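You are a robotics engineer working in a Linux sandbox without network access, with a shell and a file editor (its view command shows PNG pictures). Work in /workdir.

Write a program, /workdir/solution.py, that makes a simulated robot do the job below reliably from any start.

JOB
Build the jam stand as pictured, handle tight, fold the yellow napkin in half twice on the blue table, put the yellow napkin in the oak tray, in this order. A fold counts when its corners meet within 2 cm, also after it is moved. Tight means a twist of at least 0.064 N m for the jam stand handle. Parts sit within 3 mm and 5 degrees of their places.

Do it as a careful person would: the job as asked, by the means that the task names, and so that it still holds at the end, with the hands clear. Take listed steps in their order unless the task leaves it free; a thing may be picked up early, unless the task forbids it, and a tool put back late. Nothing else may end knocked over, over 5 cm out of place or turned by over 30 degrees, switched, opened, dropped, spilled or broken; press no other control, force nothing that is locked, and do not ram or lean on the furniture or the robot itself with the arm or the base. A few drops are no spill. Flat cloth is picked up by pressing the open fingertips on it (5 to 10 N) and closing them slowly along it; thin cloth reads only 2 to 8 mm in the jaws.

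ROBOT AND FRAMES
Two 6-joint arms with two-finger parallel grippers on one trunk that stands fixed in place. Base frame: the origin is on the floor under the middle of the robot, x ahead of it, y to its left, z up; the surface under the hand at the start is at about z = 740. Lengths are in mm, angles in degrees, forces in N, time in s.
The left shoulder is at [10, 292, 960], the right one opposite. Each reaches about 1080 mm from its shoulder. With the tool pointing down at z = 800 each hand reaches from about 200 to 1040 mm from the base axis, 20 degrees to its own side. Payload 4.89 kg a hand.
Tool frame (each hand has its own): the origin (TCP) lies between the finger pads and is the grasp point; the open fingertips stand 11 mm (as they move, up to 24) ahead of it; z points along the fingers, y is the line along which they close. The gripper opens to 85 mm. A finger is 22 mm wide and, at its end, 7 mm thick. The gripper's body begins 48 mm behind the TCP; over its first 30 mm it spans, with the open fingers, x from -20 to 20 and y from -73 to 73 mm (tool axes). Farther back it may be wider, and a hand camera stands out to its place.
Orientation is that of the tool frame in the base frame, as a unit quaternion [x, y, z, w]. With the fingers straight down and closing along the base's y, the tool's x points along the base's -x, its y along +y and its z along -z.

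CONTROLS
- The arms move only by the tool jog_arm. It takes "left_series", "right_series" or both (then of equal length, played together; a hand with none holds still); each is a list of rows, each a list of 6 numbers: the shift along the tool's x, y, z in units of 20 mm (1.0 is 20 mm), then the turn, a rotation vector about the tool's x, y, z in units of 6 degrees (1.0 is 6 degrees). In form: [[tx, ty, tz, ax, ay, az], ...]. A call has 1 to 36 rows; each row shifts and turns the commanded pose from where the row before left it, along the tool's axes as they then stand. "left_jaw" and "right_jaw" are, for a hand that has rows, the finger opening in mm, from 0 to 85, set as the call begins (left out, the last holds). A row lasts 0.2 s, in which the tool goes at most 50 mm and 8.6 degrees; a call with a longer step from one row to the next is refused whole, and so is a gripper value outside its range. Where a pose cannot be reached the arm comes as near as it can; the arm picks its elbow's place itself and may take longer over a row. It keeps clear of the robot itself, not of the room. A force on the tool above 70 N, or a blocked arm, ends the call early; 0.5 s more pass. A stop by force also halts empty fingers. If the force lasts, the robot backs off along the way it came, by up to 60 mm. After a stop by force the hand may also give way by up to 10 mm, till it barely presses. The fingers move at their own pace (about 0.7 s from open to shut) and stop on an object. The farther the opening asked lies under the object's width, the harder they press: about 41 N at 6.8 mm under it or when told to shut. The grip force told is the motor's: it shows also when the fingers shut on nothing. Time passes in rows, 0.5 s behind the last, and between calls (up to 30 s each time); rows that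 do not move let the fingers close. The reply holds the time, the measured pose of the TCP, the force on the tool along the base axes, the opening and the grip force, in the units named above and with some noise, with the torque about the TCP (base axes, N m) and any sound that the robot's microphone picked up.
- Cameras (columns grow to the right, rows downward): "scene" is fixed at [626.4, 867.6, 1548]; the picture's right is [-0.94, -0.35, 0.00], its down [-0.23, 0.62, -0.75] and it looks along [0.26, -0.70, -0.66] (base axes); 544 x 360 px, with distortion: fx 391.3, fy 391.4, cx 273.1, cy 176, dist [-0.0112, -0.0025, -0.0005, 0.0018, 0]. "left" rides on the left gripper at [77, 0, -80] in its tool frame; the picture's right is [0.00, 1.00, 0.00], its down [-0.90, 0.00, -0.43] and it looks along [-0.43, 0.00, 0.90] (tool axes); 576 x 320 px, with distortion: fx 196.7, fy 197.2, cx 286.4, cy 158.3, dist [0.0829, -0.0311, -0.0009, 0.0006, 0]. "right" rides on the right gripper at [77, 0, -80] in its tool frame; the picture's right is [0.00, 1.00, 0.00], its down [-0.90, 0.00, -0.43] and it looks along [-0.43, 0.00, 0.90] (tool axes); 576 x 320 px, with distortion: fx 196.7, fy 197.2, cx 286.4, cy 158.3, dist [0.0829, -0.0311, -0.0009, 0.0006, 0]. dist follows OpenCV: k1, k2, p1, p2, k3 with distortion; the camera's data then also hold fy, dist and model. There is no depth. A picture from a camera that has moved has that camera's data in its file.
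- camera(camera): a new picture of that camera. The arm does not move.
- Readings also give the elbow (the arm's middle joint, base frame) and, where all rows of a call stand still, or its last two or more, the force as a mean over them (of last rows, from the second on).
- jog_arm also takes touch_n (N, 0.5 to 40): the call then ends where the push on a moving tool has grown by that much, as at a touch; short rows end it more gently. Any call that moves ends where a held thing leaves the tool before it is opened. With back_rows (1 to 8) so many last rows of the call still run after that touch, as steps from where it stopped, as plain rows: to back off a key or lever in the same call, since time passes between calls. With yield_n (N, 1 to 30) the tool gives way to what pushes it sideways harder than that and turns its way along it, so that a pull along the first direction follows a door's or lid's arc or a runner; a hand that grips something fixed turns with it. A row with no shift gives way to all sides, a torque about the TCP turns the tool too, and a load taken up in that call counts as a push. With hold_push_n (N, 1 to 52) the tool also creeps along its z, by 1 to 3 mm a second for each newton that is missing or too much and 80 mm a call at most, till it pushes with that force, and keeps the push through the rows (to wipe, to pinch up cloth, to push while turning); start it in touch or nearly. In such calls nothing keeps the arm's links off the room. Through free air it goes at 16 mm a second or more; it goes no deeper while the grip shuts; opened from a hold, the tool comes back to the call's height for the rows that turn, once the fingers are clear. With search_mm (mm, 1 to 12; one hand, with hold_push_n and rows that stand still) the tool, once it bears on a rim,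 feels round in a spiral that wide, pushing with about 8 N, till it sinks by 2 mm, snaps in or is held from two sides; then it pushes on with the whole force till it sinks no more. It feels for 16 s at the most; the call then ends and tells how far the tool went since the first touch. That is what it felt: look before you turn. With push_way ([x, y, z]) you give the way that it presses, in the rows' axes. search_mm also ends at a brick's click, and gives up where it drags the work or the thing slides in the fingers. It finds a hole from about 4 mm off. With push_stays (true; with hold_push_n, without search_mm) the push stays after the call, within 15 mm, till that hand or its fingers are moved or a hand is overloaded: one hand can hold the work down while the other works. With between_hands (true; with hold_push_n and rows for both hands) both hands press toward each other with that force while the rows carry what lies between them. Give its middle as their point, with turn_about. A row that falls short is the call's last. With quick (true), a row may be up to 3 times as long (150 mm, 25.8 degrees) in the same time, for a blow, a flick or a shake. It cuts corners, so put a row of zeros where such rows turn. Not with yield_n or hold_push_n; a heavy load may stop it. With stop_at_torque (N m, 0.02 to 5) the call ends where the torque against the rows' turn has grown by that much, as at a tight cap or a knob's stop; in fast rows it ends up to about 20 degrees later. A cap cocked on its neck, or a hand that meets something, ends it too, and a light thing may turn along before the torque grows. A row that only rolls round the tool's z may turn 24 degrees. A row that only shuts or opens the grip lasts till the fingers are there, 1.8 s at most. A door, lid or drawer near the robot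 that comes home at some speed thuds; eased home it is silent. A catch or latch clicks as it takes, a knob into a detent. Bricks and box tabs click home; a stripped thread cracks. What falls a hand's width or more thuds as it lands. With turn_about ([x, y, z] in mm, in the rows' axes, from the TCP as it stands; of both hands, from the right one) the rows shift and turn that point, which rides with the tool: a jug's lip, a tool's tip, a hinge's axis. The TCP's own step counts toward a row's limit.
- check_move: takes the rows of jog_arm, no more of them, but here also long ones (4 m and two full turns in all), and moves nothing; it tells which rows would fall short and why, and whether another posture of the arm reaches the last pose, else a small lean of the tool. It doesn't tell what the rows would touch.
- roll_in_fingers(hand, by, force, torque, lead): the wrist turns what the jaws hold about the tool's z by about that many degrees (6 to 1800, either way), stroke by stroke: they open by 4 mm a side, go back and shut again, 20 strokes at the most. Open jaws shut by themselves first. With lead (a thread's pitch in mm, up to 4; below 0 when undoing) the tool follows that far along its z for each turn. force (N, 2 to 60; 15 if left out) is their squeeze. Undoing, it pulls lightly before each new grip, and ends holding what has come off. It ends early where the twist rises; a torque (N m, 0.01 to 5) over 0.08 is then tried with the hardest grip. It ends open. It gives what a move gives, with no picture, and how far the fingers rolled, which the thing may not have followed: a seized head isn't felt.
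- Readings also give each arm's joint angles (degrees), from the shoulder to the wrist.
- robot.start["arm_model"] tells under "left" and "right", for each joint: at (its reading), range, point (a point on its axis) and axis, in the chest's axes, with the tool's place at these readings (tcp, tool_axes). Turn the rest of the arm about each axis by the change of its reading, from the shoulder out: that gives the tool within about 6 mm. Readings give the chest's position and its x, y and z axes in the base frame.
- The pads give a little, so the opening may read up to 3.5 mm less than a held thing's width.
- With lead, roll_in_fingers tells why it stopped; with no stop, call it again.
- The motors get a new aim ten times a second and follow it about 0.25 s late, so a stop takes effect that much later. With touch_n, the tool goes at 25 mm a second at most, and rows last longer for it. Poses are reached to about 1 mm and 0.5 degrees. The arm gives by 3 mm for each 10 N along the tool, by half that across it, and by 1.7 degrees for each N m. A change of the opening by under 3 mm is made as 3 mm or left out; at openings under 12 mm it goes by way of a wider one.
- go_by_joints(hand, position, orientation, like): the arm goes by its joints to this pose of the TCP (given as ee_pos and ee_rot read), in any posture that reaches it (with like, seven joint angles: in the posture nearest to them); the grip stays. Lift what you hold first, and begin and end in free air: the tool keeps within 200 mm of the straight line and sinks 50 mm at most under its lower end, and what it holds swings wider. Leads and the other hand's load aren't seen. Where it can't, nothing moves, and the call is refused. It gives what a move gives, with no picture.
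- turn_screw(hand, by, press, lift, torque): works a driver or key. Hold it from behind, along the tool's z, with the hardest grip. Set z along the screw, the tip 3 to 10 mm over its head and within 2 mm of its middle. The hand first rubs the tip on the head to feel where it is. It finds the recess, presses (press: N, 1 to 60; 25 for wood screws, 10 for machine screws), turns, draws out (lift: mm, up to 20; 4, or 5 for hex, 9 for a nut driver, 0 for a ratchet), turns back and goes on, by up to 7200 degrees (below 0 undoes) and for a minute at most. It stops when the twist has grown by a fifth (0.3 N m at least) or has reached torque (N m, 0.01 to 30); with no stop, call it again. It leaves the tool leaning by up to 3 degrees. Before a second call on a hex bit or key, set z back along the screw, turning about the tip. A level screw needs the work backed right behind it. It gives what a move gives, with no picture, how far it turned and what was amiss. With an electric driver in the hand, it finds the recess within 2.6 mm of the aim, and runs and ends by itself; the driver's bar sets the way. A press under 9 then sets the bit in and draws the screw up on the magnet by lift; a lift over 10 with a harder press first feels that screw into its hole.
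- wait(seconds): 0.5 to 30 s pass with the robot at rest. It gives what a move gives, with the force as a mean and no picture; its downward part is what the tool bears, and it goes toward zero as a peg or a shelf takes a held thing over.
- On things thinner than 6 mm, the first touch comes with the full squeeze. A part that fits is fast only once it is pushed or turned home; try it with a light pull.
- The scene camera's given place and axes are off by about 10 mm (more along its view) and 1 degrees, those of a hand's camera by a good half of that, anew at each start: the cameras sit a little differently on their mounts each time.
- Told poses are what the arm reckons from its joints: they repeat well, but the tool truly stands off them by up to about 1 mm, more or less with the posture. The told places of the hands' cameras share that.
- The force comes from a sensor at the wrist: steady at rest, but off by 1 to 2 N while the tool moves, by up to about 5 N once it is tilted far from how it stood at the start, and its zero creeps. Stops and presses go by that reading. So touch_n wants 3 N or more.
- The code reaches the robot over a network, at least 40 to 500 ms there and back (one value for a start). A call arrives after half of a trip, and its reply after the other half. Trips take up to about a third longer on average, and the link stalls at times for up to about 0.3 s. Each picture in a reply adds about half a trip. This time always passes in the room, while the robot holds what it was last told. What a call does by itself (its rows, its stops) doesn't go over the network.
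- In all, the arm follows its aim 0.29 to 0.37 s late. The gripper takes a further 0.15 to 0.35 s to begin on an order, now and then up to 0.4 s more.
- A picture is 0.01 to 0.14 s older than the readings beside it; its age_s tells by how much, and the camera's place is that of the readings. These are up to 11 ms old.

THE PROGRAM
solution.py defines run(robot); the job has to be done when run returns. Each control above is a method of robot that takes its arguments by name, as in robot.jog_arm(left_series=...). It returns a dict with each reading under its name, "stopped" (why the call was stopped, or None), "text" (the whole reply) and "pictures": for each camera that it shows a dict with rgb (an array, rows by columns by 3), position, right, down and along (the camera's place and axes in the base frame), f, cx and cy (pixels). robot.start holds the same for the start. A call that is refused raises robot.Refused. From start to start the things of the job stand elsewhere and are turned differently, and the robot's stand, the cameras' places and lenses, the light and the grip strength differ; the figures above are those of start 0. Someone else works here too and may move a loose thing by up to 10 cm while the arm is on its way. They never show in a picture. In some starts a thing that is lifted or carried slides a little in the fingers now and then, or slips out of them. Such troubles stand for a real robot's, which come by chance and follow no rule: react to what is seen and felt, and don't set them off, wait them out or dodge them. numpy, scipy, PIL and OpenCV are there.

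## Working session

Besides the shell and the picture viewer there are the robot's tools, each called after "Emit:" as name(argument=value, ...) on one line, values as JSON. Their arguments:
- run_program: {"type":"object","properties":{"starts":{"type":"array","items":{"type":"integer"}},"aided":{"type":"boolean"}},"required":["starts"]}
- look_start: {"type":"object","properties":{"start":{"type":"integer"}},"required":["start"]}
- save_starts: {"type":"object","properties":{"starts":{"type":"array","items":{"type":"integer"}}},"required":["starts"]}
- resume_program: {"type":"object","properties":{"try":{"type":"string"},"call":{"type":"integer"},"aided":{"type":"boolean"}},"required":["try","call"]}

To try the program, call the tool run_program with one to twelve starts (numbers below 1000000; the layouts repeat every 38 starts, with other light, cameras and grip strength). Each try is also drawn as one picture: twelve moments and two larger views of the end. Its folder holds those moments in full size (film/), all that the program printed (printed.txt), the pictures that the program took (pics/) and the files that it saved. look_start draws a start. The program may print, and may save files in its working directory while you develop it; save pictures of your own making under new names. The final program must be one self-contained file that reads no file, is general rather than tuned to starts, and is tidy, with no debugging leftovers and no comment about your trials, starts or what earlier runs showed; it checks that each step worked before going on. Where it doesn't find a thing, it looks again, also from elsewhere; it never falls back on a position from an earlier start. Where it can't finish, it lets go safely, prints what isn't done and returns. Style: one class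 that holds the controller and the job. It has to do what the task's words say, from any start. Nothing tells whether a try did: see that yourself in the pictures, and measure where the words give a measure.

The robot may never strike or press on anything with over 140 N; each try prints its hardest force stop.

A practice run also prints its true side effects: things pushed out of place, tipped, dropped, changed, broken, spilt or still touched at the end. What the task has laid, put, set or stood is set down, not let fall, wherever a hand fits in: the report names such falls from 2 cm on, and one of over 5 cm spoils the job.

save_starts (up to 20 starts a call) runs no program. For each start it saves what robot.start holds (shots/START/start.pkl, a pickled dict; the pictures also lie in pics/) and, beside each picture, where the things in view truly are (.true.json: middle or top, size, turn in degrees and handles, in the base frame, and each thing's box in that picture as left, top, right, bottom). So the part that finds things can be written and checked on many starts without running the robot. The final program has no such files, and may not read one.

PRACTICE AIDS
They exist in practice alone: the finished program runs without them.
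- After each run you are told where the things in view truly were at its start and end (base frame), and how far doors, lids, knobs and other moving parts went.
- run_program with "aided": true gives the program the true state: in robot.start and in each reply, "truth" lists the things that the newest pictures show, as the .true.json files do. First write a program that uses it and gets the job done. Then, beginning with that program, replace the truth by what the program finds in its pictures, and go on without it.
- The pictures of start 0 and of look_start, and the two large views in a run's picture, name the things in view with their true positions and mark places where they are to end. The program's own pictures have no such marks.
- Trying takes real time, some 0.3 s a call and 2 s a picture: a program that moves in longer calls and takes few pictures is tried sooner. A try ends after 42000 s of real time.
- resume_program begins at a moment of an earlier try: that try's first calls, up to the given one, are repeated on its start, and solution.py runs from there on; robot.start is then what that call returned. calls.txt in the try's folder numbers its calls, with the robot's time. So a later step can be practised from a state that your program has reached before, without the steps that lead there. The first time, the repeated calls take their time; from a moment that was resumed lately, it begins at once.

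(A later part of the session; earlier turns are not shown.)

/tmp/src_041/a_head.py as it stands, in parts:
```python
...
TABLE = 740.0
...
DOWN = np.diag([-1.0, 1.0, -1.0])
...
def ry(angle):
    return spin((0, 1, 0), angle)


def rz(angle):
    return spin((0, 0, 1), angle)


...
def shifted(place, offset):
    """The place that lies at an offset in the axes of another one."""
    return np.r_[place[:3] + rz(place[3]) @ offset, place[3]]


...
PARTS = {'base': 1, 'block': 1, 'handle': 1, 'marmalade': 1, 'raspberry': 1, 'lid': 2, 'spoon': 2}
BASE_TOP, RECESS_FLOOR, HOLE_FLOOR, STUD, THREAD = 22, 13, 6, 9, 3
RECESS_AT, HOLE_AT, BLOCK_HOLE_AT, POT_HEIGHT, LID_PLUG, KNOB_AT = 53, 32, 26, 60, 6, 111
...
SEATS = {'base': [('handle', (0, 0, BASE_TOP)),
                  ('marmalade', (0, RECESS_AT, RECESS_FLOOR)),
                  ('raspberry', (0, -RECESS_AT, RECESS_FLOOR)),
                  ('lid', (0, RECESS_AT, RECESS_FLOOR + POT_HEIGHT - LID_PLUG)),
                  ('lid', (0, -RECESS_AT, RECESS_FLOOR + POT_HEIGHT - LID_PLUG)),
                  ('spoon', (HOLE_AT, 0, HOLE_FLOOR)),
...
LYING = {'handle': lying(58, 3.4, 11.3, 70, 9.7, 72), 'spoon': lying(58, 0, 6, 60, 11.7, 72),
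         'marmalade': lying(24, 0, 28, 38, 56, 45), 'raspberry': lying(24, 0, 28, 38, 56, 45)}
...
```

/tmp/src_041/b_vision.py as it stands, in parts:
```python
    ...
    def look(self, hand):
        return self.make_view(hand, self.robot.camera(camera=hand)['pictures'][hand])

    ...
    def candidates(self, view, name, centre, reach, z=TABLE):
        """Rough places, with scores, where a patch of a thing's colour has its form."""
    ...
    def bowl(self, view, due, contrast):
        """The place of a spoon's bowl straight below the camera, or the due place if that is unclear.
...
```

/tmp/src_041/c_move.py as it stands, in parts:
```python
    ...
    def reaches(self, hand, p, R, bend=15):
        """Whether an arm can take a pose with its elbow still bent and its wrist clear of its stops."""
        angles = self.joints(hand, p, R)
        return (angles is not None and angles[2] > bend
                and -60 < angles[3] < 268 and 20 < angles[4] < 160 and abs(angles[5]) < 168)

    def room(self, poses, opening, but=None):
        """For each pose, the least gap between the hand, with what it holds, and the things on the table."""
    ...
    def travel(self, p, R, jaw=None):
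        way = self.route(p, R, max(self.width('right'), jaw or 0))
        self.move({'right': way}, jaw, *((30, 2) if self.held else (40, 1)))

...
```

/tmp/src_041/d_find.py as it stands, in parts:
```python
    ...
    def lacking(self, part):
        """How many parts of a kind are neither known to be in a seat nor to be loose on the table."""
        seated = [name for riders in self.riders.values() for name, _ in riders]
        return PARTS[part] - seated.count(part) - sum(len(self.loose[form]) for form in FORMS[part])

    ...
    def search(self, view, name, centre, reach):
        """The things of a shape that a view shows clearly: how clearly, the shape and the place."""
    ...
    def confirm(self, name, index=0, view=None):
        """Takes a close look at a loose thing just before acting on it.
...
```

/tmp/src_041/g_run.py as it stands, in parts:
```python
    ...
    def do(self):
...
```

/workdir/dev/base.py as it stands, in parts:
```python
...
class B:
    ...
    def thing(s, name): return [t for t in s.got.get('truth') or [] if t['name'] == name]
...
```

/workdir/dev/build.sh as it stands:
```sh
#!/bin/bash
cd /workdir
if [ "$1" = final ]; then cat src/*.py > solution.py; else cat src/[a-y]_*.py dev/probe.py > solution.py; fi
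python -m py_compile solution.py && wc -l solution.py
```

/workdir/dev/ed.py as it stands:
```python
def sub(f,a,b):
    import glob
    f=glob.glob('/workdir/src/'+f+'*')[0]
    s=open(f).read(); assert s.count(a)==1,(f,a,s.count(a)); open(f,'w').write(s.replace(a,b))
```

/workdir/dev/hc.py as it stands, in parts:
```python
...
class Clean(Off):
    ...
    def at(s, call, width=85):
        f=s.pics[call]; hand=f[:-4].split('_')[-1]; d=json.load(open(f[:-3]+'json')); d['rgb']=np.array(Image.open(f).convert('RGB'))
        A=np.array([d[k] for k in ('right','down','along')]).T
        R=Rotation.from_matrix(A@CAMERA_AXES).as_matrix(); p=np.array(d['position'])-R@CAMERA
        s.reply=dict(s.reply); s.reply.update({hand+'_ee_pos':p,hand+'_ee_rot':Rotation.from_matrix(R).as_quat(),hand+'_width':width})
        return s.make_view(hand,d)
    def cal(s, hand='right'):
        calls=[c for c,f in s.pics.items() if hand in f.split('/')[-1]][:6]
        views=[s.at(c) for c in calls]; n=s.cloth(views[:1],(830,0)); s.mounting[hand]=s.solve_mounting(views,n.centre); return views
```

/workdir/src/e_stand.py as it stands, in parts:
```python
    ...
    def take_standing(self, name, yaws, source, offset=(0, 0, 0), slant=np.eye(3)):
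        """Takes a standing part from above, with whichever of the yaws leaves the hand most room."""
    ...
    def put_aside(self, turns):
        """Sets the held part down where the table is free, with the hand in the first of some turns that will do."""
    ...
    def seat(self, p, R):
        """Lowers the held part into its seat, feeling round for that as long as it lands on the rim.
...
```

```bash
cd /workdir; cat src/f_napkin.py src/g_run.py src/z_end.py; cat dev/hc.py dev/v55.py dev/ed.py dev/probe.py
```

```text
    # ---- The napkin ----

    def find_table_edge(self, views):
        """The x of the table's near edge, from the views that were taken above the table."""
        points = self.grid((600, self.napkin.centre[1]), 150, TABLE, 0.5)[:, ::20]
        edges = []
        for view in views:
            blue, seen = self.sample(view, view.colours['table'], points)
            rise = gaussian_filter1d(blue, 4, axis=0, order=1)
            found = [points[i, j, 0] for j, i in enumerate(rise[:450].argmax(0))
                     if seen[max(i - 12, 0):i + 12, j].all() and rise[i, j] > 0.05]
            if len(found) > 8 and view.eye[0] > np.median(found) + 10:
                edges.append(np.median(found))
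        if not edges:
            raise self.Hitch('the edge of the table is not found')
        return np.median(edges)

    def look_at_napkin(self, hand, centre, z=TABLE + 2):
        """The folded napkin, seen from above; from a second place too if it is not all in sight."""
        views = []
        for shift, distance in (((0, 0, 0), 300), ((60, 40 * SIDE[hand], 0), 330)):
            self.go(hand, *self.overlook(hand, np.r_[centre[:2], TABLE] + shift, distance), jaw=85)
            views.append(self.look(hand))
            napkin = self.cloth(views, centre, z)
            if napkin is not None and napkin.whole:
                break
        if napkin is None:
            raise self.Hitch('the napkin is not found')
        return napkin

    def hems(self, napkin, point, yaw):
        """How far from a point the napkin's right and left hem are, along a line that is turned by yaw from y."""
        along, across = ((napkin.points - point[:2]) @ rz(yaw)[:2, :2]).T if napkin else np.zeros((2, 0))
        near = across[abs(along) < 10]
        if len(near) < 200:
            raise self.Hitch('the napkin is not where it should be')
        low, high = np.percentile(near, [2, 98])
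        return low - (high - low) / 48, high + (high - low) / 48

    def pinch_up(self, points, turns):
        """Pinches flat cloth with each hand: gathers it while pressing on it, then shuts on it firmly."""
        hands = HANDS
        for force in (8, 10, 10):
            self.move({hand: [self.by_tips(points[hand] + height * UP, turns[hand], PINCH) for height in (70, 4)]
                       for hand in hands}, jaw=PINCH, step=30)
            self.stay(hands, rows=4, hold_push_n=force)
            self.stay(hands, jaw=7, rows=4, hold_push_n=force)
            self.stay(hands, jaw=0, rows=2)
            self.move({hand: [self.by_tips(points[hand] + 16 * UP, turns[hand])] for hand in hands}, step=8)
            hands = [hand for hand in hands if self.width(hand) < 0.8]
            if not hands:
                return
        raise self.Hitch('the napkin can not be pinched up')

    def take_at_edge(self, y, R, least):
        """Shuts the left hand, from below and above, on all the layers that hang over the table's edge.

        The lower finger first feels for the side of the table, so that it can come up close beside it.
        """
        def lower_tip(x, z):
            return self.by_tips(np.array([x, y, TABLE + z]) + 31 * np.sign(R[2, 1]) * R[:, 1], R, 62)

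        rim = self.table_edge - 11 * abs(R[0, 0])
        way = [lower_tip(rim - 57, 18), lower_tip(rim - 42, -23), lower_tip(rim - 5, -23)]
        self.move({'left': way}, jaw=62, step=30)
        if self.go('left', *lower_tip(rim + 5, -23), step=1.5, touch_n=3):
            rim = (self.pose('left')[0] - lower_tip(0, -23)[0])[0]
        for gap in (EDGE_GAP, 1):
            self.move({'left': [lower_tip(rim - gap, -23), lower_tip(rim - gap, -14)]})
            self.go('left', *self.by_tips((rim - gap, y, TABLE + 3), R), jaw=0, step=4)
            self.stay(['left'], rows=1)
            if self.width('left') >= least:
                return
            self.stay(['left'], jaw=30)
            self.move({'left': [lower_tip(rim - 57, 18), lower_tip(rim - 42, -23)]}, jaw=62, step=30)
        raise self.Hitch('the corners of the napkin are not all in the jaws')

    def fold_once(self):
        """Lifts the napkin by its middle line and lays it down doubled, its corners just over the table's edge."""
        views = self.calibrate('left')
        self.napkin = self.cloth(views, self.aim['left'][0])
        self.table_edge = self.find_table_edge(views)
        turns = {hand: rz(-SIDE[hand] * 90) @ DOWN for hand in HANDS}

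        def both(x, y, z, yaw=0, tilt=0):
            return {hand: self.by_tips((x, y, TABLE + z) + SIDE[hand] * half * rz(yaw)[:, 1],
                                       rz(yaw) @ ry(tilt) @ turns[hand]) for hand in HANDS}

        for _ in range(3):
            napkin, half = self.napkin, self.napkin.size[1] / 2 - INSET
            self.move({hand: [both(*napkin.centre[:2], 190, napkin.yaw)[hand]] for hand in HANDS}, jaw=85)
            views = [self.look(hand) for hand in HANDS]
            self.napkin = self.cloth(views, napkin.centre)
            if self.napkin is None:
                raise self.Hitch('the napkin is not found')
            if apart(self.napkin.centre, napkin.centre) < 5 and abs(self.napkin.yaw - napkin.yaw) < 1.2:
                break
        else:
            raise self.Hitch('the napkin does not lie still')
        centre, yaw = (self.napkin.centre + napkin.centre) / 2, napkin.yaw
        edge, hang = self.table_edge, napkin.size[0] / 2 - GATHER
        left, right = (self.hems(self.cloth([view], centre), centre, yaw)[side] for view, side in zip(views, (1, 0)))
        (x, y, _), half = centre + (left + right) / 2 * rz(yaw)[:, 1], (left - right) / 2 - PINCH_INSET
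        self.pinch_up({hand: np.array([x, y, TABLE]) + SIDE[hand] * half * rz(yaw)[:, 1] for hand in HANDS},
                      {hand: rz(yaw) @ turns[hand] for hand in HANDS})
        crest = edge - OVERHANG + hang
        for way, step in (([(x, y, hang + 25, yaw), (edge - 27, y, hang + 25)], 25),
                          ([(edge - 27, y, hang - 66), (edge + 23, y, hang - 81, 0, 7), (crest - 76, y, 44, 0, 20),
                            (crest, y, 9, 0, 25)], 15)):
            self.move({hand: [both(*stop)[hand] for stop in way] for hand in HANDS}, step=step)
            if min(map(self.width, HANDS)) < 0.8:
                raise self.Hitch('the napkin has slipped out')
        self.crest = np.array([[crest, y - half], [crest, y + half]])
        self.stay(['left'], jaw=25)
        p, R = self.aim['left']
        self.move({'left': [(p - 25 * R[:, 2] + 10 * UP, R), (p + 90 * UP, R)]}, step=30)
        self.napkin = self.look_at_napkin('left', (edge + 80, y + 60))
        if self.napkin.size.min() > 0.62 * napkin.size[0]:
            raise self.Hitch('the napkin does not lie doubled')

    def fold_again(self):
        """Turns the right half over onto the left: the left hand leads its corners, the right hand its crease."""
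        right, left = self.hems(self.napkin, (self.table_edge + 16, 0), 0)
        start, span, width = right + INSET, left - right - 2 * INSET + 4, self.crest[1, 1] - self.crest[0, 1] - 2
        level, upright = ry(-70) @ rz(-90) @ DOWN, rz(90) @ DOWN
        self.move({'left': [((640, right + 280, 880), ry(-30) @ rz(-60) @ DOWN),
                            ((560, right + 210, 830), ry(-60) @ rz(-90) @ DOWN)]}, jaw=62)
        self.take_at_edge(start, level, 0.8)
        ways = {hand: [] for hand in HANDS}
        for k in range(1, 17):
            angle = 180 * k / 16
            done, bulge = k / 32 + (1 - np.cos(np.radians(angle))) / 4, np.sin(np.radians(angle))
            z = TABLE + min(200 * np.sqrt(done * (1 - done)) if done < 0.5 else 100, 0.6 * (1 - done) * span)
            corners = self.table_edge - 2 + 2 * done, start + span * done, z + 3 + 11 * done
            crease = np.r_[self.crest[0] + (-10 * min(1, k / 3) - 17 * bulge, width * done), z + 9 + 14 * bulge]
            lean = spin((1, -1, 0), 12 * done) @ ry(25 * max(0, 1 - k / 5))
            ways['left'].append(self.by_tips(corners, level @ rz(-angle)))
            ways['right'].append(self.by_tips(crease, lean @ rz(-angle) @ upright))
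        self.move(ways, step=20)
        for hand, opening, way in (('left', 14, ((-35, 0, 0), (-50, 0, 60))),
                                   ('right', 22, ((0, 0, 30), (-40, -60, 100)))):
            self.stay([hand], jaw=opening)
            self.move({hand: [(self.aim[hand][0] + shift, None) for shift in way]}, step=15)
        self.napkin = self.look_at_napkin('right', (self.table_edge + 80, left - 110))
        if self.napkin.size.max() > 0.65 * (left - right):
            raise self.Hitch('the napkin does not lie in quarters')

    def find_tray(self):
        """The tray as the right hand sees it from the side, where it is out of the left hand's way."""
        for x, y, roll in ((850, 400, 42), (950, 400, 42), (750, 400, 42), (850, 300, 32)):
            self.go('right', *self.overlook('right', (x, y, TABLE), 560, roll), jaw=85)
            found = self.search(self.look('right'), 'tray', (x, y), 250)
            if found:
                return found[0][2]
        raise self.Hitch('the tray is not found')

    def lay_in_tray(self):
        """Takes all four corners together, draws the napkin over the rim and lays it out in the tray.

        The fingers point along the leading hem until that is over the rim, so that it hangs high and stays flat.
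        """
        y = self.hems(self.napkin, (self.table_edge + 16, 0), 0)[1] - 2 - INSET
        R = self.aim['left'][1]
        self.find_tray()
        self.go('left', (530, y, 820), R, jaw=50)
        self.take_at_edge(y, R, 2.3)
        raised, start = ry(-45) @ rz(90) @ DOWN, np.array([self.table_edge, y, TABLE])
        self.move({'left': [self.by_tips(start + (-6, 4, 28), raised),
                            self.by_tips(start + (45, 55, 66), rz(-30) @ raised)]}, step=15)
        tray = self.find_tray()
        corner, way_in, yaw = shifted(tray, (68, 58, 5))[:3], rz(45 + tray[3])[:, 0], tray[3]
        turns = [ry(-lean) @ rz(yaw) @ DOWN for lean in range(0, 45, 2)]
        R = next((R for R in turns if self.reaches('left', corner + 32 * UP, R, 38)), turns[-1])
        stops = (170, 85, rz(yaw) @ rx(-40) @ DOWN), (90, 30, R), (0, 8, R)
        self.move({'left': [self.by_tips(corner - back * way_in + z * UP, S) for back, z, S in stops]}, step=15)
        self.go('left', *self.by_tips(corner + 11 * UP, R, 14), jaw=14)
        self.stay(['left'], rows=2)
        self.move({'left': [self.by_tips(corner + shift - 30 * R[:, 2], R, 20)
                            for shift in (11 * UP + 8 * way_in, 90 * UP)]}, step=15)
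        self.move({'right': self.park('right')})
        self.napkin = self.look_at_napkin('left', tray, TABLE + 8)
        if apart(self.napkin.centre, tray) > 50 or self.napkin.size.max() > 240:
            raise self.Hitch('the napkin does not lie folded inside the tray')
        self.move({'left': self.park('left')})

    # ---- The whole job ----

    def do(self):
        steps = {'building the jam stand': self.build_stand, 'the first fold': self.fold_once,
                 'the second fold': self.fold_again, 'laying the napkin in the tray': self.lay_in_tray}
        for done, step in enumerate(steps.values()):
            try:
                step()
            except self.Hitch as hitch:
                self.recover()
                print(f'Not done: {", ".join(list(steps)[done:])} ({hitch}).')
                return
        print('The jam stand is built, and the napkin lies folded in the tray.')


def run(robot):
    Job(robot).do()
"""offline views from clean runs"""
from h import *
import json
from PIL import Image
class Clean(Off):
    def __init__(s, run):
        Off.__init__(s); s.d=glob.glob('/workdir/runs/'+run)[0]
        calls=[l.split() for l in open(s.d+'/calls.txt')]
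        cams=[int(c[0]) for c in calls if c[3]=='camera']
        pics=[f for f in sorted(glob.glob(s.d+'/pics/*.png')) if '/000_' not in f]
        s.pics=dict(zip(cams,pics))
    def at(s, call, width=85):
        f=s.pics[call]; hand=f[:-4].split('_')[-1]; d=json.load(open(f[:-3]+'json')); d['rgb']=np.array(Image.open(f).convert('RGB'))
        A=np.array([d[k] for k in ('right','down','along')]).T
        R=Rotation.from_matrix(A@CAMERA_AXES).as_matrix(); p=np.array(d['position'])-R@CAMERA
        s.reply=dict(s.reply); s.reply.update({hand+'_ee_pos':p,hand+'_ee_rot':Rotation.from_matrix(R).as_quat(),hand+'_width':width})
        return s.make_view(hand,d)
    def cal(s, hand='right'):
        calls=[c for c,f in s.pics.items() if hand in f.split('/')[-1]][:6]
        views=[s.at(c) for c in calls]; n=s.cloth(views[:1],(830,0)); s.mounting[hand]=s.solve_mounting(views,n.centre); return views
from h import *
import re
def sweep(j,view,due,contrast,mode):
    points = j.grid(due, 30, due[2] + SHAPES['spoon'].level, 0.25)
    image = cv2.GaussianBlur(j.sample(view, view.contrasts[contrast], points)[0], (0, 0), 2)
    near = np.linalg.norm(points[..., :2] - due[:2], axis=2) < 14
    peak, found = np.unravel_index((cv2.GaussianBlur(image, (0, 0), 8) * near).argmax(), image.shape), []
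    low=np.percentile(image, 75) if mode==0 else np.median(image[near])
    for level in np.linspace(low, image[peak], 30):
        labels = cv2.connectedComponents(np.uint8(image >= level))[1]
        patch = points[labels == labels[peak]][:, :2]
        if len(patch)<5: continue
        across, along = (patch @ np.linalg.eigh(np.cov(patch.T, bias=True))[1]).T
        ends = along.min(), along.max()
        if 21 < np.ptp(along) < 28 and np.ptp(across) < 16:
            a, b = (patch[abs(along - end) < 6].mean(0) for end in ends)
            yaw = due[3] + wrap(np.degrees(np.arctan2(a[0] - b[0], b[1] - a[1])) - due[3], 180)
            bulge = patch.mean(0) - np.mean([patch[abs(along - end) < 3].mean(0) for end in ends], 0)
            found.append(np.r_[(a + b) / 2, due[2], yaw + 180 * (bulge @ rz(yaw)[:2, 0] < -0.25)])
    return (wrap(found[len(found)//2][3]-due[3],360),len(found)) if found else (np.nan,0)
def one(f):
    j=Off(); v=j.load(f); carrier='base' if 'straighten' in f else 'block'
    try: place=j.confirm(carrier,view=v)
    except j.Hitch: return None
    due=min((shifted(place,o) for n,o in SEATS[carrier] if n=='spoon'),key=lambda d:apart(d,v.eye))
    T=[t for t in v.truth if t['name']=='jam spoon' and apart(t['centre'],due)<10]
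    return f.split('/')[-2]+'/'+f.split('/')[-1][:4],carrier,[sweep(j,v,due,'glow' if carrier=='base' else 'tint',m) for m in (0,1)],wrap(T[0]['yaw']+90-due[3],360) if T else np.nan
from multiprocessing import Pool
fs=sorted(f for r in ('033','034','037','038','039') for f in glob.glob('/workdir/runs/%s_*/p*_stance*.pkl'%r))
cv2.setNumThreads(1)
with Pool(6) as P: R=[r for r in P.map(one,fs) if r]
for c in ('base','block'):
    Q=[r for r in R if r[1]==c]; a=np.array([[r[2][0][0],r[2][1][0],r[3],r[2][0][1],r[2][1][1]] for r in Q])
    print(c,len(Q),'unclear old/new',np.isnan(a[:,0]).sum(),np.isnan(a[:,1]).sum(),'levels',np.percentile(a[:,3],[5,50]),np.percentile(a[:,4],[5,50]))
    for k in (0,1): e=wrap(a[:,k]-a[:,2],360); print('  err',np.nanpercentile(abs(e),[50,90,100]),(~np.isnan(e)).sum())
    for r,x in zip(Q,a):
        if np.isnan(x[:2]).any() or abs(wrap(x[0]-x[1],360))>2: print('   ',r[0],x)
def sub(f,a,b):
    import glob
    f=glob.glob('/workdir/src/'+f+'*')[0]
    s=open(f).read(); assert s.count(a)==1,(f,a,s.count(a)); open(f,'w').write(s.replace(a,b))


# ======== development probe ========
import pickle, traceback, sys, copy
np.set_printoptions(precision=1, suppress=True, linewidth=220)
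LOG = open('log.txt', 'w', buffering=1)
def log(*a): print(*a, file=LOG)
NAMES = dict(base='jam stand base', block='spoon block', lid='jam pot lid', marmalade='marmalade pot', raspberry='raspberry jam pot', handle='jam stand handle', tray='napkin tray', spoon='jam spoon')
NAMES.update({'lying ' + k: v for k, v in NAMES.items()})
def callers():
    f, out = sys._getframe(2), []
    while f:
        if f.f_code.co_name not in ('send', 'jog', 'move', 'go', 'stay', 'persist', 'do', 'run', 'build_stand', '<listcomp>', 'look') and isinstance(f.f_locals.get('self'), Job): out.append(f.f_code.co_name)
        f = f.f_back
    out = [x for i, x in enumerate(out) if i == 0 or x != out[i-1]]
    return '<'.join(out[:3])
class Probe(Job):
    n = 0; truth = []; calls = 0
    def send(self, control, hands, **a):
        self.calls += 1
        try: Job.send(self, control, hands, **a)
        except self.Hitch as e: self.calls -= 1; log('REFUSED', callers(), e); raise
        l = self.reply
        extra = [x for x in l['text'].split('\n') if not x.startswith(('left_', 'right_', 'chest', 'time_s', 'left joints', 'right joints', 'stopped'))]
        for h in hands:
            log(self.calls, h[0].upper(), l['time_s'], callers(), l[h+'_ee_pos'], 'F', l.get(h+'_mean force', l[h+'_force']), 'w', l[h+'_width'], l[h+'_gripper_force'], (l['stopped'] or '').replace('\n', ' ')[:110], extra or '')
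    def move(self, ways, *a, **k):
        r = Job.move(self, ways, *a, **k)
        for h in ways:
            d = self.pose(h)[0] - ways[h][-1][0]
            if not r and np.linalg.norm(d) > 4: log('   MISS', h, d)
        return r
    def stance(self, *a):
        r = Job.stance(self, *a); log('   STANCE', a, round(r[1], 1), round(askew(r[0], np.eye(3)), 1)); return r
    def look(self, hand):
        got = self.robot.camera(camera=hand); self.calls += 1; self.truth = got.get('truth') or []
        d = dict(got['pictures'][hand]); d['reply'] = {k: v for k, v in self.reply.items() if k != 'pictures'}; d['truth'] = self.truth
        view = self.make_view(hand, got['pictures'][hand])
        d['state'] = copy.deepcopy({k: getattr(self, k) for k in ('mounting', 'blue', 'loose', 'riders', 'held', 'table_edge')})
        pickle.dump(d, open('p%03d_%s_%s.pkl' % (self.calls, hand, callers().replace('<', '-')), 'wb'))
        log(self.calls, 'LOOK', hand, callers())
        for t in self.truth:
            if t['name'] == 'yellow napkin' and self.table_edge:
                c = np.array(t['own_corners']); log('   NAP spread %.0f' % max(np.linalg.norm(a-b) for a in c for b in c), 'AD %.0f BC %.0f' % (np.linalg.norm(c[0]-c[3]), np.linalg.norm(c[1]-c[2])), c.astype(int).tolist(), t['top_z'])
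        return view
    def true(self, name, place):
        T = [t for t in self.truth if t['name'] == NAMES[name]]
        if not T: return ''
        t = min(T, key=lambda t: apart(t.get('centre', t.get('top')), place))
        return 'off %s yaw %.1f z %s tilt %s' % (place[:2] - t.get('centre', t.get('top'))[:2], wrap(place[3] - t['yaw'] - 90, 90 if name == 'tray' else 180), t.get('foot_top_z'), t.get('tilt'))
    def refine(self, view, name, guess, **o):
        r = Job.refine(self, view, name, guess, **o)
        if sys._getframe(1).f_code.co_name != 'search' and 'survey' not in callers().split('<')[0]: log('   FIT', name, r[0], 'moved', r[0] - guess, 'sight %.2f match %.2f' % r[1:], self.true(name, r[0]))
        return r
    def survey(self, **a):
        v = Job.survey(self, **a)
        for n, ps in self.loose.items():
            for p in ps: log('   AT', n, p, self.true(n, p))
        return v
    def cloth(self, *a, **k):
        r = Job.cloth(self, *a, **k); log('   CLOTH', r and (r.centre, round(r.yaw, 1), r.size, r.whole)); return r
    def solve_mounting(self, *a):
        r = Job.solve_mounting(self, *a); log('   MOUNT', r); return r
    def touch_down(self, *a, **k):
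        r = Job.touch_down(self, *a, **k); log('   TOUCH %.1f' % r); return r
    def note_seated(self, view, carrier, seat):
        Job.note_seated(self, view, carrier, seat); log('   SITS', carrier, seat, seat in self.riders[carrier])
    def find_tray(self):
        r = Job.find_tray(self); log('   TRAY', r, self.true('tray', r)); return r
    def lying_grip(self, name, place):
        r = Job.lying_grip(self, name, place); log('   PLAN', name, place, r.direct, r.roll, round(r.cost)); return r
    def recover(self):
        log('HITCH', repr(sys.exc_info()[1])); Job.recover(self)
def run(robot):
    j = Probe(robot)
    try: j.do()
    except Exception: log('FAILED', traceback.format_exc()); print(traceback.format_exc()[-600:])
    log('END', j.reply['time_s'])
```

```bash
cd /workdir && cp -r src /tmp/src_042 && cd dev && cat > /tmp/e1.py <<'EOF'
from ed import sub
# --- bowl
sub('b_', '''        """The place of a spoon's bowl straight below the camera, or the due place if that is unclear.
''', '''        """The place of a spoon's bowl straight below the camera, or None if that is unclear.
''')
sub('b_', '''        for level in np.linspace(np.percentile(image, 75), image[peak], 30):
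''', '''        for level in np.linspace(np.median(image[near]), image[peak], 30, endpoint=False):
''')
sub('b_', "        return found[len(found) // 2] if found else due\n", "        return found[len(found) // 2] if found else None\n")
sub('b_', "def candidates(self, view, name, centre, reach, z=TABLE):", "def candidates(self, view, name, centre, reach, z):")
sub('d_', '''        self.travel(*next((pose for pose in poses if self.reaches('right', *pose)), poses[-1]), jaw=85)
        view = self.look('right')
        due = shifted(self.confirm(carrier, view=view), offset)
        place = self.bowl(view, due, 'glow' if carrier == 'base' else 'tint')
        turned, lean''', '''        for pose in [pose for pose in poses if self.reaches('right', *pose)] or poses[-1:]:
            self.travel(*pose, jaw=85)
            view = self.look('right')
            due = shifted(self.confirm(carrier, view=view), offset)
            place = self.bowl(view, due, 'glow' if carrier == 'base' else 'tint')
            if place is not None:
                break
        else:
            place = due
        turned, lean''')
# --- parts beside their seats
sub('d_', '''    def search(self, view, name, centre, reach):
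''', '''    def search(self, view, name, centre, reach, z=TABLE):
''')
sub('d_', "self.candidates(view, name, np.asarray(centre), reach):", "self.candidates(view, name, np.asarray(centre), reach, z):")
sub('d_', '''    def find_more(self, view, part, centre):
        """Looks for what is lacking of a kind of part, in its seats and then on the table."""
''', '''    def perched(self, view, part):
        """The pots or lids that a view shows standing on the stand, but beside their seats."""
        base = self.loose['base'][0]
        found = self.search(view, part, base, 95, TABLE + RIMS[part])
        spots = [abs((place - base)[:3] @ rz(base[3])) for _, _, place in found]
        return [thing for thing, (x, y, _) in zip(found, spots) if np.hypot(x, max(y - 46, 0)) < 48]

    def find_more(self, view, part, centre):
        """Looks for what is lacking of a kind of part: in its seats, beside them and on the table."""
''')
sub('d_', '''        for _, form, place in sorted(found, key=lambda thing: -thing[0]):
''', '''        perched = self.perched(view, part) if part in RIMS and self.lacking(part) and self.loose['base'] else []
        for _, form, place in perched + sorted(found, key=lambda thing: -thing[0]):
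''')
sub('a_', '''          'lid': LID_PLUG, 'spoon': BASE_TOP - HOLE_FLOOR}
''', '''          'lid': LID_PLUG, 'spoon': BASE_TOP - HOLE_FLOOR}
# The heights at which parts stand that have missed their seats.
RIMS = {'marmalade': BASE_TOP, 'raspberry': BASE_TOP, 'lid': RECESS_FLOOR + POT_HEIGHT}
''')
sub('e_', "        index = int(np.argmin([place[0] for place in self.loose[source]]))\n",
          "        index = int(np.argmin([place[0] - 10 * place[2] for place in self.loose[source]]))\n")
sub('e_', '''        """Takes a standing part from above, with whichever of the yaws leaves the hand most room."""
''', '''        """Takes the highest or else the nearest standing part, with the yaw that leaves the hand most room."""
''')
sub('e_', '''            self.put_aside([rz(turn + more) @ R for more in (0, -30, 30, -60, 60, -90, 90, 180)])
''', '''            self.put_aside([rz(turn + more) @ R for more in (0, -30, 30, -60, 60, -90, 90, 180)],
                           self.held.axes @ ry(-part.pitch) @ DOWN)
''')
sub('e_', '''    def put_aside(self, turns):
        """Sets the held part down where the table is free, with the hand in the first of some turns that will do."""
''', '''    def put_aside(self, turns, regrip=np.eye(3)):
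        """Sets the held part down where the table is free, with the hand in the first of some turns that will do.

        regrip: the turn of the hand, in its own axes, with which the part is to be taken again.
        """
''')
sub('e_', '''            next_grip = R @ self.held.axes @ ry(-LYING[self.held.name].pitch) @ DOWN
''', '''            next_grip = R @ regrip
''')
sub('e_', '''        """Takes a pot, a lid or a spoon and sets it into its seat. A pot that has fallen over is only stood up."""
''', '''        """Takes a pot, a lid or a spoon and sets it into its seat.

        A pot that has fallen over, or a part that stands beside its seat and may lean, is only stood on the table.
        """
''')
sub('e_', '''            yaw = -90 * np.sign(offset[1])
            self.take_standing(name, yaw / 6 * np.array([3, 4, 2, 5, 1, 6, 0, -1, -2, -3, -4, -5, -6]), name)
''', '''            yaw, perched = -90 * np.sign(offset[1]), any(place[2] > TABLE + 10 for place in self.loose[name])
            self.take_standing(name, yaw / 6 * np.array([3, 4, 2, 5, 1, 6, 0, -1, -2, -3, -4, -5, -6]), name)
            if perched:
                self.put_aside([self.aim['right'][1], DOWN])
                return
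''')
EOF
PYTHONPATH=. python /tmp/e1.py && cd .. && dev/build.sh && cat dev/h.py dev/inj2.py dev/inj3.py dev/v48.py; awk 'length>120' src/*.py
```

```text
1434 solution.py
"""offline harness"""
import sys, pickle, glob, numpy as np, os
sys.path.insert(0,'/workdir/dev')
np.set_printoptions(precision=2, suppress=True, linewidth=200)
src=''.join(open(f).read() for f in sorted(glob.glob(os.environ.get('SRC','/workdir/src')+'/[a-y]_*.py')))
exec(compile(src,'job','exec'), globals())
FIX=pickle.load(open('/workdir/dev/fix.pkl','rb'))
class _R:
    start=pickle.load(open('/workdir/shots/0/start.pkl','rb'))
class Off(Job):
    def __init__(s): Job.__init__(s,_R)
    def load(s,f):
        d=pickle.load(open(f,'rb')); h=os.path.basename(f).split('_')[1]; s.reply=d['reply']
        for k,v in d.get('state',{}).items(): s.loose.update(v) if k=='loose' else setattr(s,k,v)
        v=s.make_view(h,d); v.truth=d.get('truth') or []; v.reply=d['reply']; return v
def job(s):
    j=Off(); j.mounting={h:FIX[s,h] for h in HANDS}; j.load(f'/workdir/runs/017_start{s}/p01_right_cal.pkl'); j.load(f'/workdir/runs/017_start{s}/p09_left_cal.pkl'); return j
NAMES = dict(base='jam stand base', block='spoon block', lid='jam pot lid', marmalade='marmalade pot', raspberry='raspberry jam pot', handle='jam stand handle', tray='napkin tray', spoon='jam spoon')
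NAMES.update({'lying ' + k: v for k, v in NAMES.items()})
def true(T,k):
    out=[]
    for t in T:
        if t['name']==NAMES[k]:
            if k.startswith('lying')!=(t.get('tilt',0)>45): continue
            c=t.get('centre',t.get('top')); z=740 if k=='tray' or k.startswith('lying') else t['foot_top_z'][0]
            out.append(np.r_[c[:2],z,t['yaw']+90])
    return out
def draw(j,v,items,scale=3):
    im=cv2.resize(v.rgb.astype(np.uint8),None,fx=scale,fy=scale,interpolation=cv2.INTER_CUBIC)
    for n,p in items:
        for u in j.project(v,j.outline(v,j.placed(SHAPES[n].bodies,p))[0]): cv2.circle(im,tuple(int(x) for x in (u+.5)*scale),1,(0,255,0),-1)
    cs,_=cv2.findContours(np.uint8(~v.free),0,1); cv2.drawContours(im,[c*scale for c in cs],-1,(255,0,255),1)
    return im
# dev only: stand only; spoons seated with a deliberate yaw error; deliberate drops
class Inj(Probe):
    drop_in = None
    def bring(self, offset, yaw, hover):
        if self.held.name == 'spoon' and self.held.source == 'block':
            d = self.rng.choice([0, 4, -4, 8, -8, 14, -14, 22, -22]); log('INJECT spoon yaw', d); yaw += d
        return Probe.bring(self, offset, yaw, hover)
    def grip(self, name, *a):
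        Probe.grip(self, name, *a)
        kind = 'pot' if name in ('marmalade', 'raspberry') else name
        self.drop_in = None
        if kind in self.drops and self.rng.random() < (1 if kind == 'handle' or self.seen.get(kind) else 0.5):
            self.drops.remove(kind); self.drop_in = int(self.rng.choice([3, 4, 5, 7, 9, 12, 15])); log('INJECT drop', name, 'after rows', self.drop_in)
        self.seen[kind] = 1
    def jog(self, rows, jaw, **o):
        if self.held and self.drop_in is not None and 'right' in rows and 'touch_n' not in o:
            if len(rows['right']) >= self.drop_in:
                k, self.drop_in = self.drop_in, None
                Probe.jog(self, {'right': rows['right'][:k]}, jaw, **o)
                Probe.jog(self, {'right': [STILL] * 2}, self.held.width + 9)
                Probe.jog(self, {'right': [STILL] * 2}, max(self.held.width - 11, 0))
                raise self.Hitch('injected drop')
            self.drop_in -= len(rows['right'])
        return Probe.jog(self, rows, jaw, **o)
    def fold_once(self):
        self.travel(*self.overlook('right', (745, -340, TABLE), 300), jaw=85); self.look('right')
        raise self.Hitch('stand only')
def run(robot):
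    j = Inj(robot); j.rng = np.random.default_rng(int(abs(sum(robot.start['right_ee_pos'])) * 10) + int(robot.start['pictures']['scene']['rgb'].sum() % 1000))
    j.drops = ['spoon'] + [j.rng.choice(['pot', 'lid', 'pot', 'lid', 'handle'])]; j.seen = {}
    try: j.do()
    except Exception: log('FAILED', traceback.format_exc()); print(traceback.format_exc()[-600:])
    log('END', j.reply['time_s'])
# dev only: forced spoon drop, pot laid on its side; fold-2 variants; the napkin is done whatever became of the stand
VARIANTS = [(-1, 0, ((-35, 0, 0), (-50, 0, 60))), (3, 6, ((-35, 0, 0), (-50, 0, 60))), (1, 3, ((-8, 40, 3), (-50, 45, 60)))]
class Inj(Probe):
    drop_in = None
    def peek(self):
        got = self.robot.camera(camera='scene'); self.calls += 1
        for t in got.get('truth') or []:
            if t['name'] == 'yellow napkin': log('   PEEK', np.array(t['own_corners']).astype(int).tolist())
    def stance(self, *a):
        r = Job.stance(self, *a); log('   STANCE', a, r[0][:, 2] * 100, r[1], [(t['centre'], t['yaw'], t.get('tilt')) for t in self.truth if t['name'] == 'jam spoon']); return r
    def grip(self, name, *a):
        Probe.grip(self, name, *a)
        kind = 'pot' if name in ('marmalade', 'raspberry') else name
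        self.drop_in = None
        if kind in self.drops and self.rng.random() < (1 if self.seen.get(kind) else 0.5):
            self.drops.remove(kind)
            if kind == 'spoon': self.drop_in = int(self.rng.choice([2, 3, 4, 5, 7, 9, 12])); log('INJECT drop', name, 'after rows', self.drop_in)
            else: self.topple = True
        self.seen[kind] = 1
    topple = False
    def bring(self, *a):
        if self.topple:
            self.topple = False; log('INJECT topple')
            p, R = self.held.taken
            for _ in range(30):
                S = rz(self.rng.uniform(-60, 60)) @ ry(-52) @ DOWN; q = np.array([self.rng.uniform(760, 830), self.rng.uniform(-330, -200), 800.])
                if self.room([(q - 15 * UP, S)], 70)[0] > 4: break
            else: q = p + 8 * UP; S = ry(-52) @ DOWN
            self.travel(q + 20 * UP, S); self.go('right', q, S); self.stay(['right'], jaw=75); self.go('right', q - 60 * S[:, 2] + 30 * UP, S)
            self.held = None; raise self.Hitch('injected topple')
        return Probe.bring(self, *a)
    def jog(self, rows, jaw, **o):
        if self.held and self.drop_in is not None and 'right' in rows and 'touch_n' not in o:
            if len(rows['right']) >= self.drop_in:
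                k, self.drop_in = self.drop_in, None
                Probe.jog(self, {'right': rows['right'][:k]}, jaw, **o)
                Probe.jog(self, {'right': [STILL] * 2}, self.held.width + 9)
                Probe.jog(self, {'right': [STILL] * 2}, max(self.held.width - 11, 0))
                raise self.Hitch('injected drop')
            self.drop_in -= len(rows['right'])
        return Probe.jog(self, rows, jaw, **o)
    def build_stand(self):
        try: Probe.build_stand(self)
        except self.Hitch as e: self.recover(); print('STAND FAILED', e)
def run(robot):
    j = Inj(robot); j.rng = np.random.default_rng(int(abs(sum(robot.start['right_ee_pos'])) * 10) + int(robot.start['pictures']['scene']['rgb'].sum() % 1000))
    j.drops = [j.rng.choice(['spoon', 'spoon', 'pot'])]; j.seen = {}
    k = int(j.rng.choice([0, 1, 1, 2, 2])); j.V = VARIANTS[k]; print('variant', k, j.drops); log('VARIANT', k)
    try: j.do()
    except Exception: log('FAILED', traceback.format_exc()); print(traceback.format_exc()[-600:])
    log('END', j.reply['time_s'])
from hc import *
j=Clean('042_start3024'); j.cal(); print(j.mounting)
j.riders={'base':list(SEATS['base']),'block':[]}
j.loose['base']=[np.array([672,-326,740,3.])]
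out=[]
for call,off in ((158,(32,0,6)),(160,(-32,0,6))):
    v=j.at(call); due=shifted(j.confirm('base',view=v),off); print(due, j.bowl(v,due,'glow'))
    points=j.grid(due,30,due[2]+99,0.25); image=cv2.GaussianBlur(j.sample(v,v.contrasts['glow'],points)[0],(0,0),2)
    near=np.linalg.norm(points[...,:2]-due[:2],axis=2)<14
    peak=np.unravel_index((cv2.GaussianBlur(image,(0,0),8)*near).argmax(),image.shape); print(peak,image[peak])
    for level in np.linspace(np.percentile(image,75),image[peak],30):
        labels=cv2.connectedComponents(np.uint8(image>=level))[1]; patch=points[labels==labels[peak]][:,:2]
        across,along=(patch@np.linalg.eigh(np.cov(patch.T,bias=True))[1]).T
        print('%.2f %.1f %.1f'%(level,np.ptp(along),np.ptp(across)),end=' | ')
    print()
    rgb=j.sample(v,v.rgb,points)[0]
    out.append(np.hstack([np.uint8(np.clip(rgb*1.5,0,255)),np.uint8(np.dstack([np.clip((image-image.min())/np.ptp(image)*255,0,255)]*3))]))
Image.fromarray(np.vstack(out)).resize((964,964)).save('/tmp/a.png')
```

```bash
cd /workdir/dev && cat > v56.py <<'EOF'
from hc import *
j=Clean('042_start3024'); j.cal()
j.riders={'base':list(SEATS['base']),'block':[]}
j.loose['base']=[np.array([672,-326,740,3.])]
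for call,off in ((158,(32,0,6)),(160,(-32,0,6))):
    v=j.at(call); due=shifted(j.confirm('base',view=v),off); print(due, j.bowl(v,due,'glow'))
j=Clean('042_start3032'); j.cal(); print(j.mounting['right'], sorted(j.pics))
for call in [c for c in sorted(j.pics) if c>=56]:
    j.loose={f:[] for f in j.loose}; j.riders={'base':[SEATS['base'][0]],'block':list(SEATS['block'])}
    v=j.at(call)
    for part in filter(j.lacking,PARTS): j.find_more(v,part,(v.eye[0]+60,v.eye[1]))
    print(call,v.eye,{k:[p.round(1).tolist() for p in ps] for k,ps in j.loose.items() if ps and k in('base','marmalade','raspberry','lid')})
EOF
python v56.py
```

```text
[ 703.55 -324.36  746.      2.77] [ 701.64 -324.02  746.      2.63]
[ 639.26 -327.05  746.      2.59] [ 638.45 -327.38  746.    -11.31]
[ 1.93 -2.89 -2.85 -0.12  0.18 -0.02] [2, 4, 6, 8, 10, 12, 15, 17, 25, 33, 35, 45, 47, 56, 58, 63, 65, 67, 72, 74, 79, 81, 83, 88, 90, 92, 94]
56 [ 742.2  -338.96 1100.97] {'base': [[680.4, -301.1, 740.0, -2.8]], 'marmalade': [[706.9, -233.9, 762.0, 0.0]], 'raspberry': [[804.8, -330.9, 740.0, -0.0]], 'lid': [[951.3, -394.9, 740.0, -0.0], [897.7, -284.7, 740.0, -0.0]]}
58 [ 665.52 -156.52  938.65] {'base': [[680.2, -301.7, 740.0, -3.0]], 'marmalade': [[706.9, -234.9, 762.0, -0.0]]}
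63 [ 822.58 -396.88 1092.99] {'raspberry': [[804.7, -330.9, 740.0, -0.0]], 'lid': [[898.1, -284.8, 740.0, -0.0], [951.7, -394.8, 740.0, 0.0]]}
65 [ 717.87 -497.47 1101.32] {'base': [[680.5, -300.4, 740.0, -3.0]], 'marmalade': [[706.9, -234.1, 762.0, 0.0]], 'raspberry': [[804.9, -330.0, 740.0, 0.0]], 'lid': [[898.2, -284.3, 740.0, -0.0], [951.7, -394.6, 740.0, -0.0]]}
67 [ 652.25 -156.33  938.54] {'base': [[680.5, -301.3, 740.0, -3.0]], 'marmalade': [[706.9, -234.5, 762.0, -0.0]], 'raspberry': [[803.9, -330.0, 740.0, 0.0]]}
72 [ 717.39 -498.67 1102.76] {'base': [[680.7, -300.3, 740.0, -3.1]], 'marmalade': [[707.1, -234.1, 762.0, 0.0]], 'raspberry': [[805.0, -330.2, 740.0, -0.0]], 'lid': [[952.3, -394.8, 740.0, 0.0], [898.4, -284.5, 740.0, -0.0]]}
74 [ 651.94 -155.93  937.33] {'base': [[680.5, -301.8, 740.0, -2.9]], 'marmalade': [[706.9, -234.7, 762.0, -0.0]], 'raspberry': [[803.9, -330.6, 740.0, 0.0]]}
79 [ 796.72 -197.58 1086.79] {'raspberry': [[804.9, -331.7, 740.0, -0.0]], 'lid': [[897.6, -284.4, 740.0, -0.0], [951.1, -394.3, 740.0, -0.0]]}
81 [ 677.18 -198.88 1102.35] {'base': [[680.1, -301.3, 740.0, -2.9]], 'marmalade': [[706.8, -234.5, 762.0, 0.0]], 'raspberry': [[804.9, -331.6, 740.0, 0.0]], 'lid': [[897.5, -284.9, 740.0, 0.0]]}
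83 [ 689.24 -159.39  938.24] {'base': [[680.1, -301.7, 740.0, -2.9]], 'marmalade': [[706.8, -234.9, 762.0, -0.0]]}
88 [ 676.79 -197.87 1100.75] {'base': [[679.8, -301.5, 740.0, -2.9]], 'marmalade': [[706.6, -234.8, 762.0, 0.0]], 'raspberry': [[805.6, -332.5, 740.0, -0.0]], 'lid': [[897.0, -285.0, 740.0, -0.0]]}
90 [ 725.86  -38.59 1098.13] {'base': [[680.4, -300.6, 740.0, -4.0]], 'marmalade': [[706.9, -233.7, 762.0, -0.0]], 'raspberry': [[803.6, -329.5, 740.0, 0.0]], 'lid': [[897.0, -284.2, 740.0, -0.0]]}
92 [ 742.98 -338.88 1101.85] {'base': [[680.4, -301.1, 740.0, -2.8]], 'marmalade': [[707.0, -233.9, 762.0, -0.0]], 'raspberry': [[804.9, -331.1, 740.0, 0.0]], 'lid': [[897.9, -284.8, 740.0, -0.0], [951.3, -395.0, 740.0, -0.0]]}
94 [ 666.55 -154.72  938.43] {'base': [[680.5, -301.7, 740.0, -3.0]]}
```

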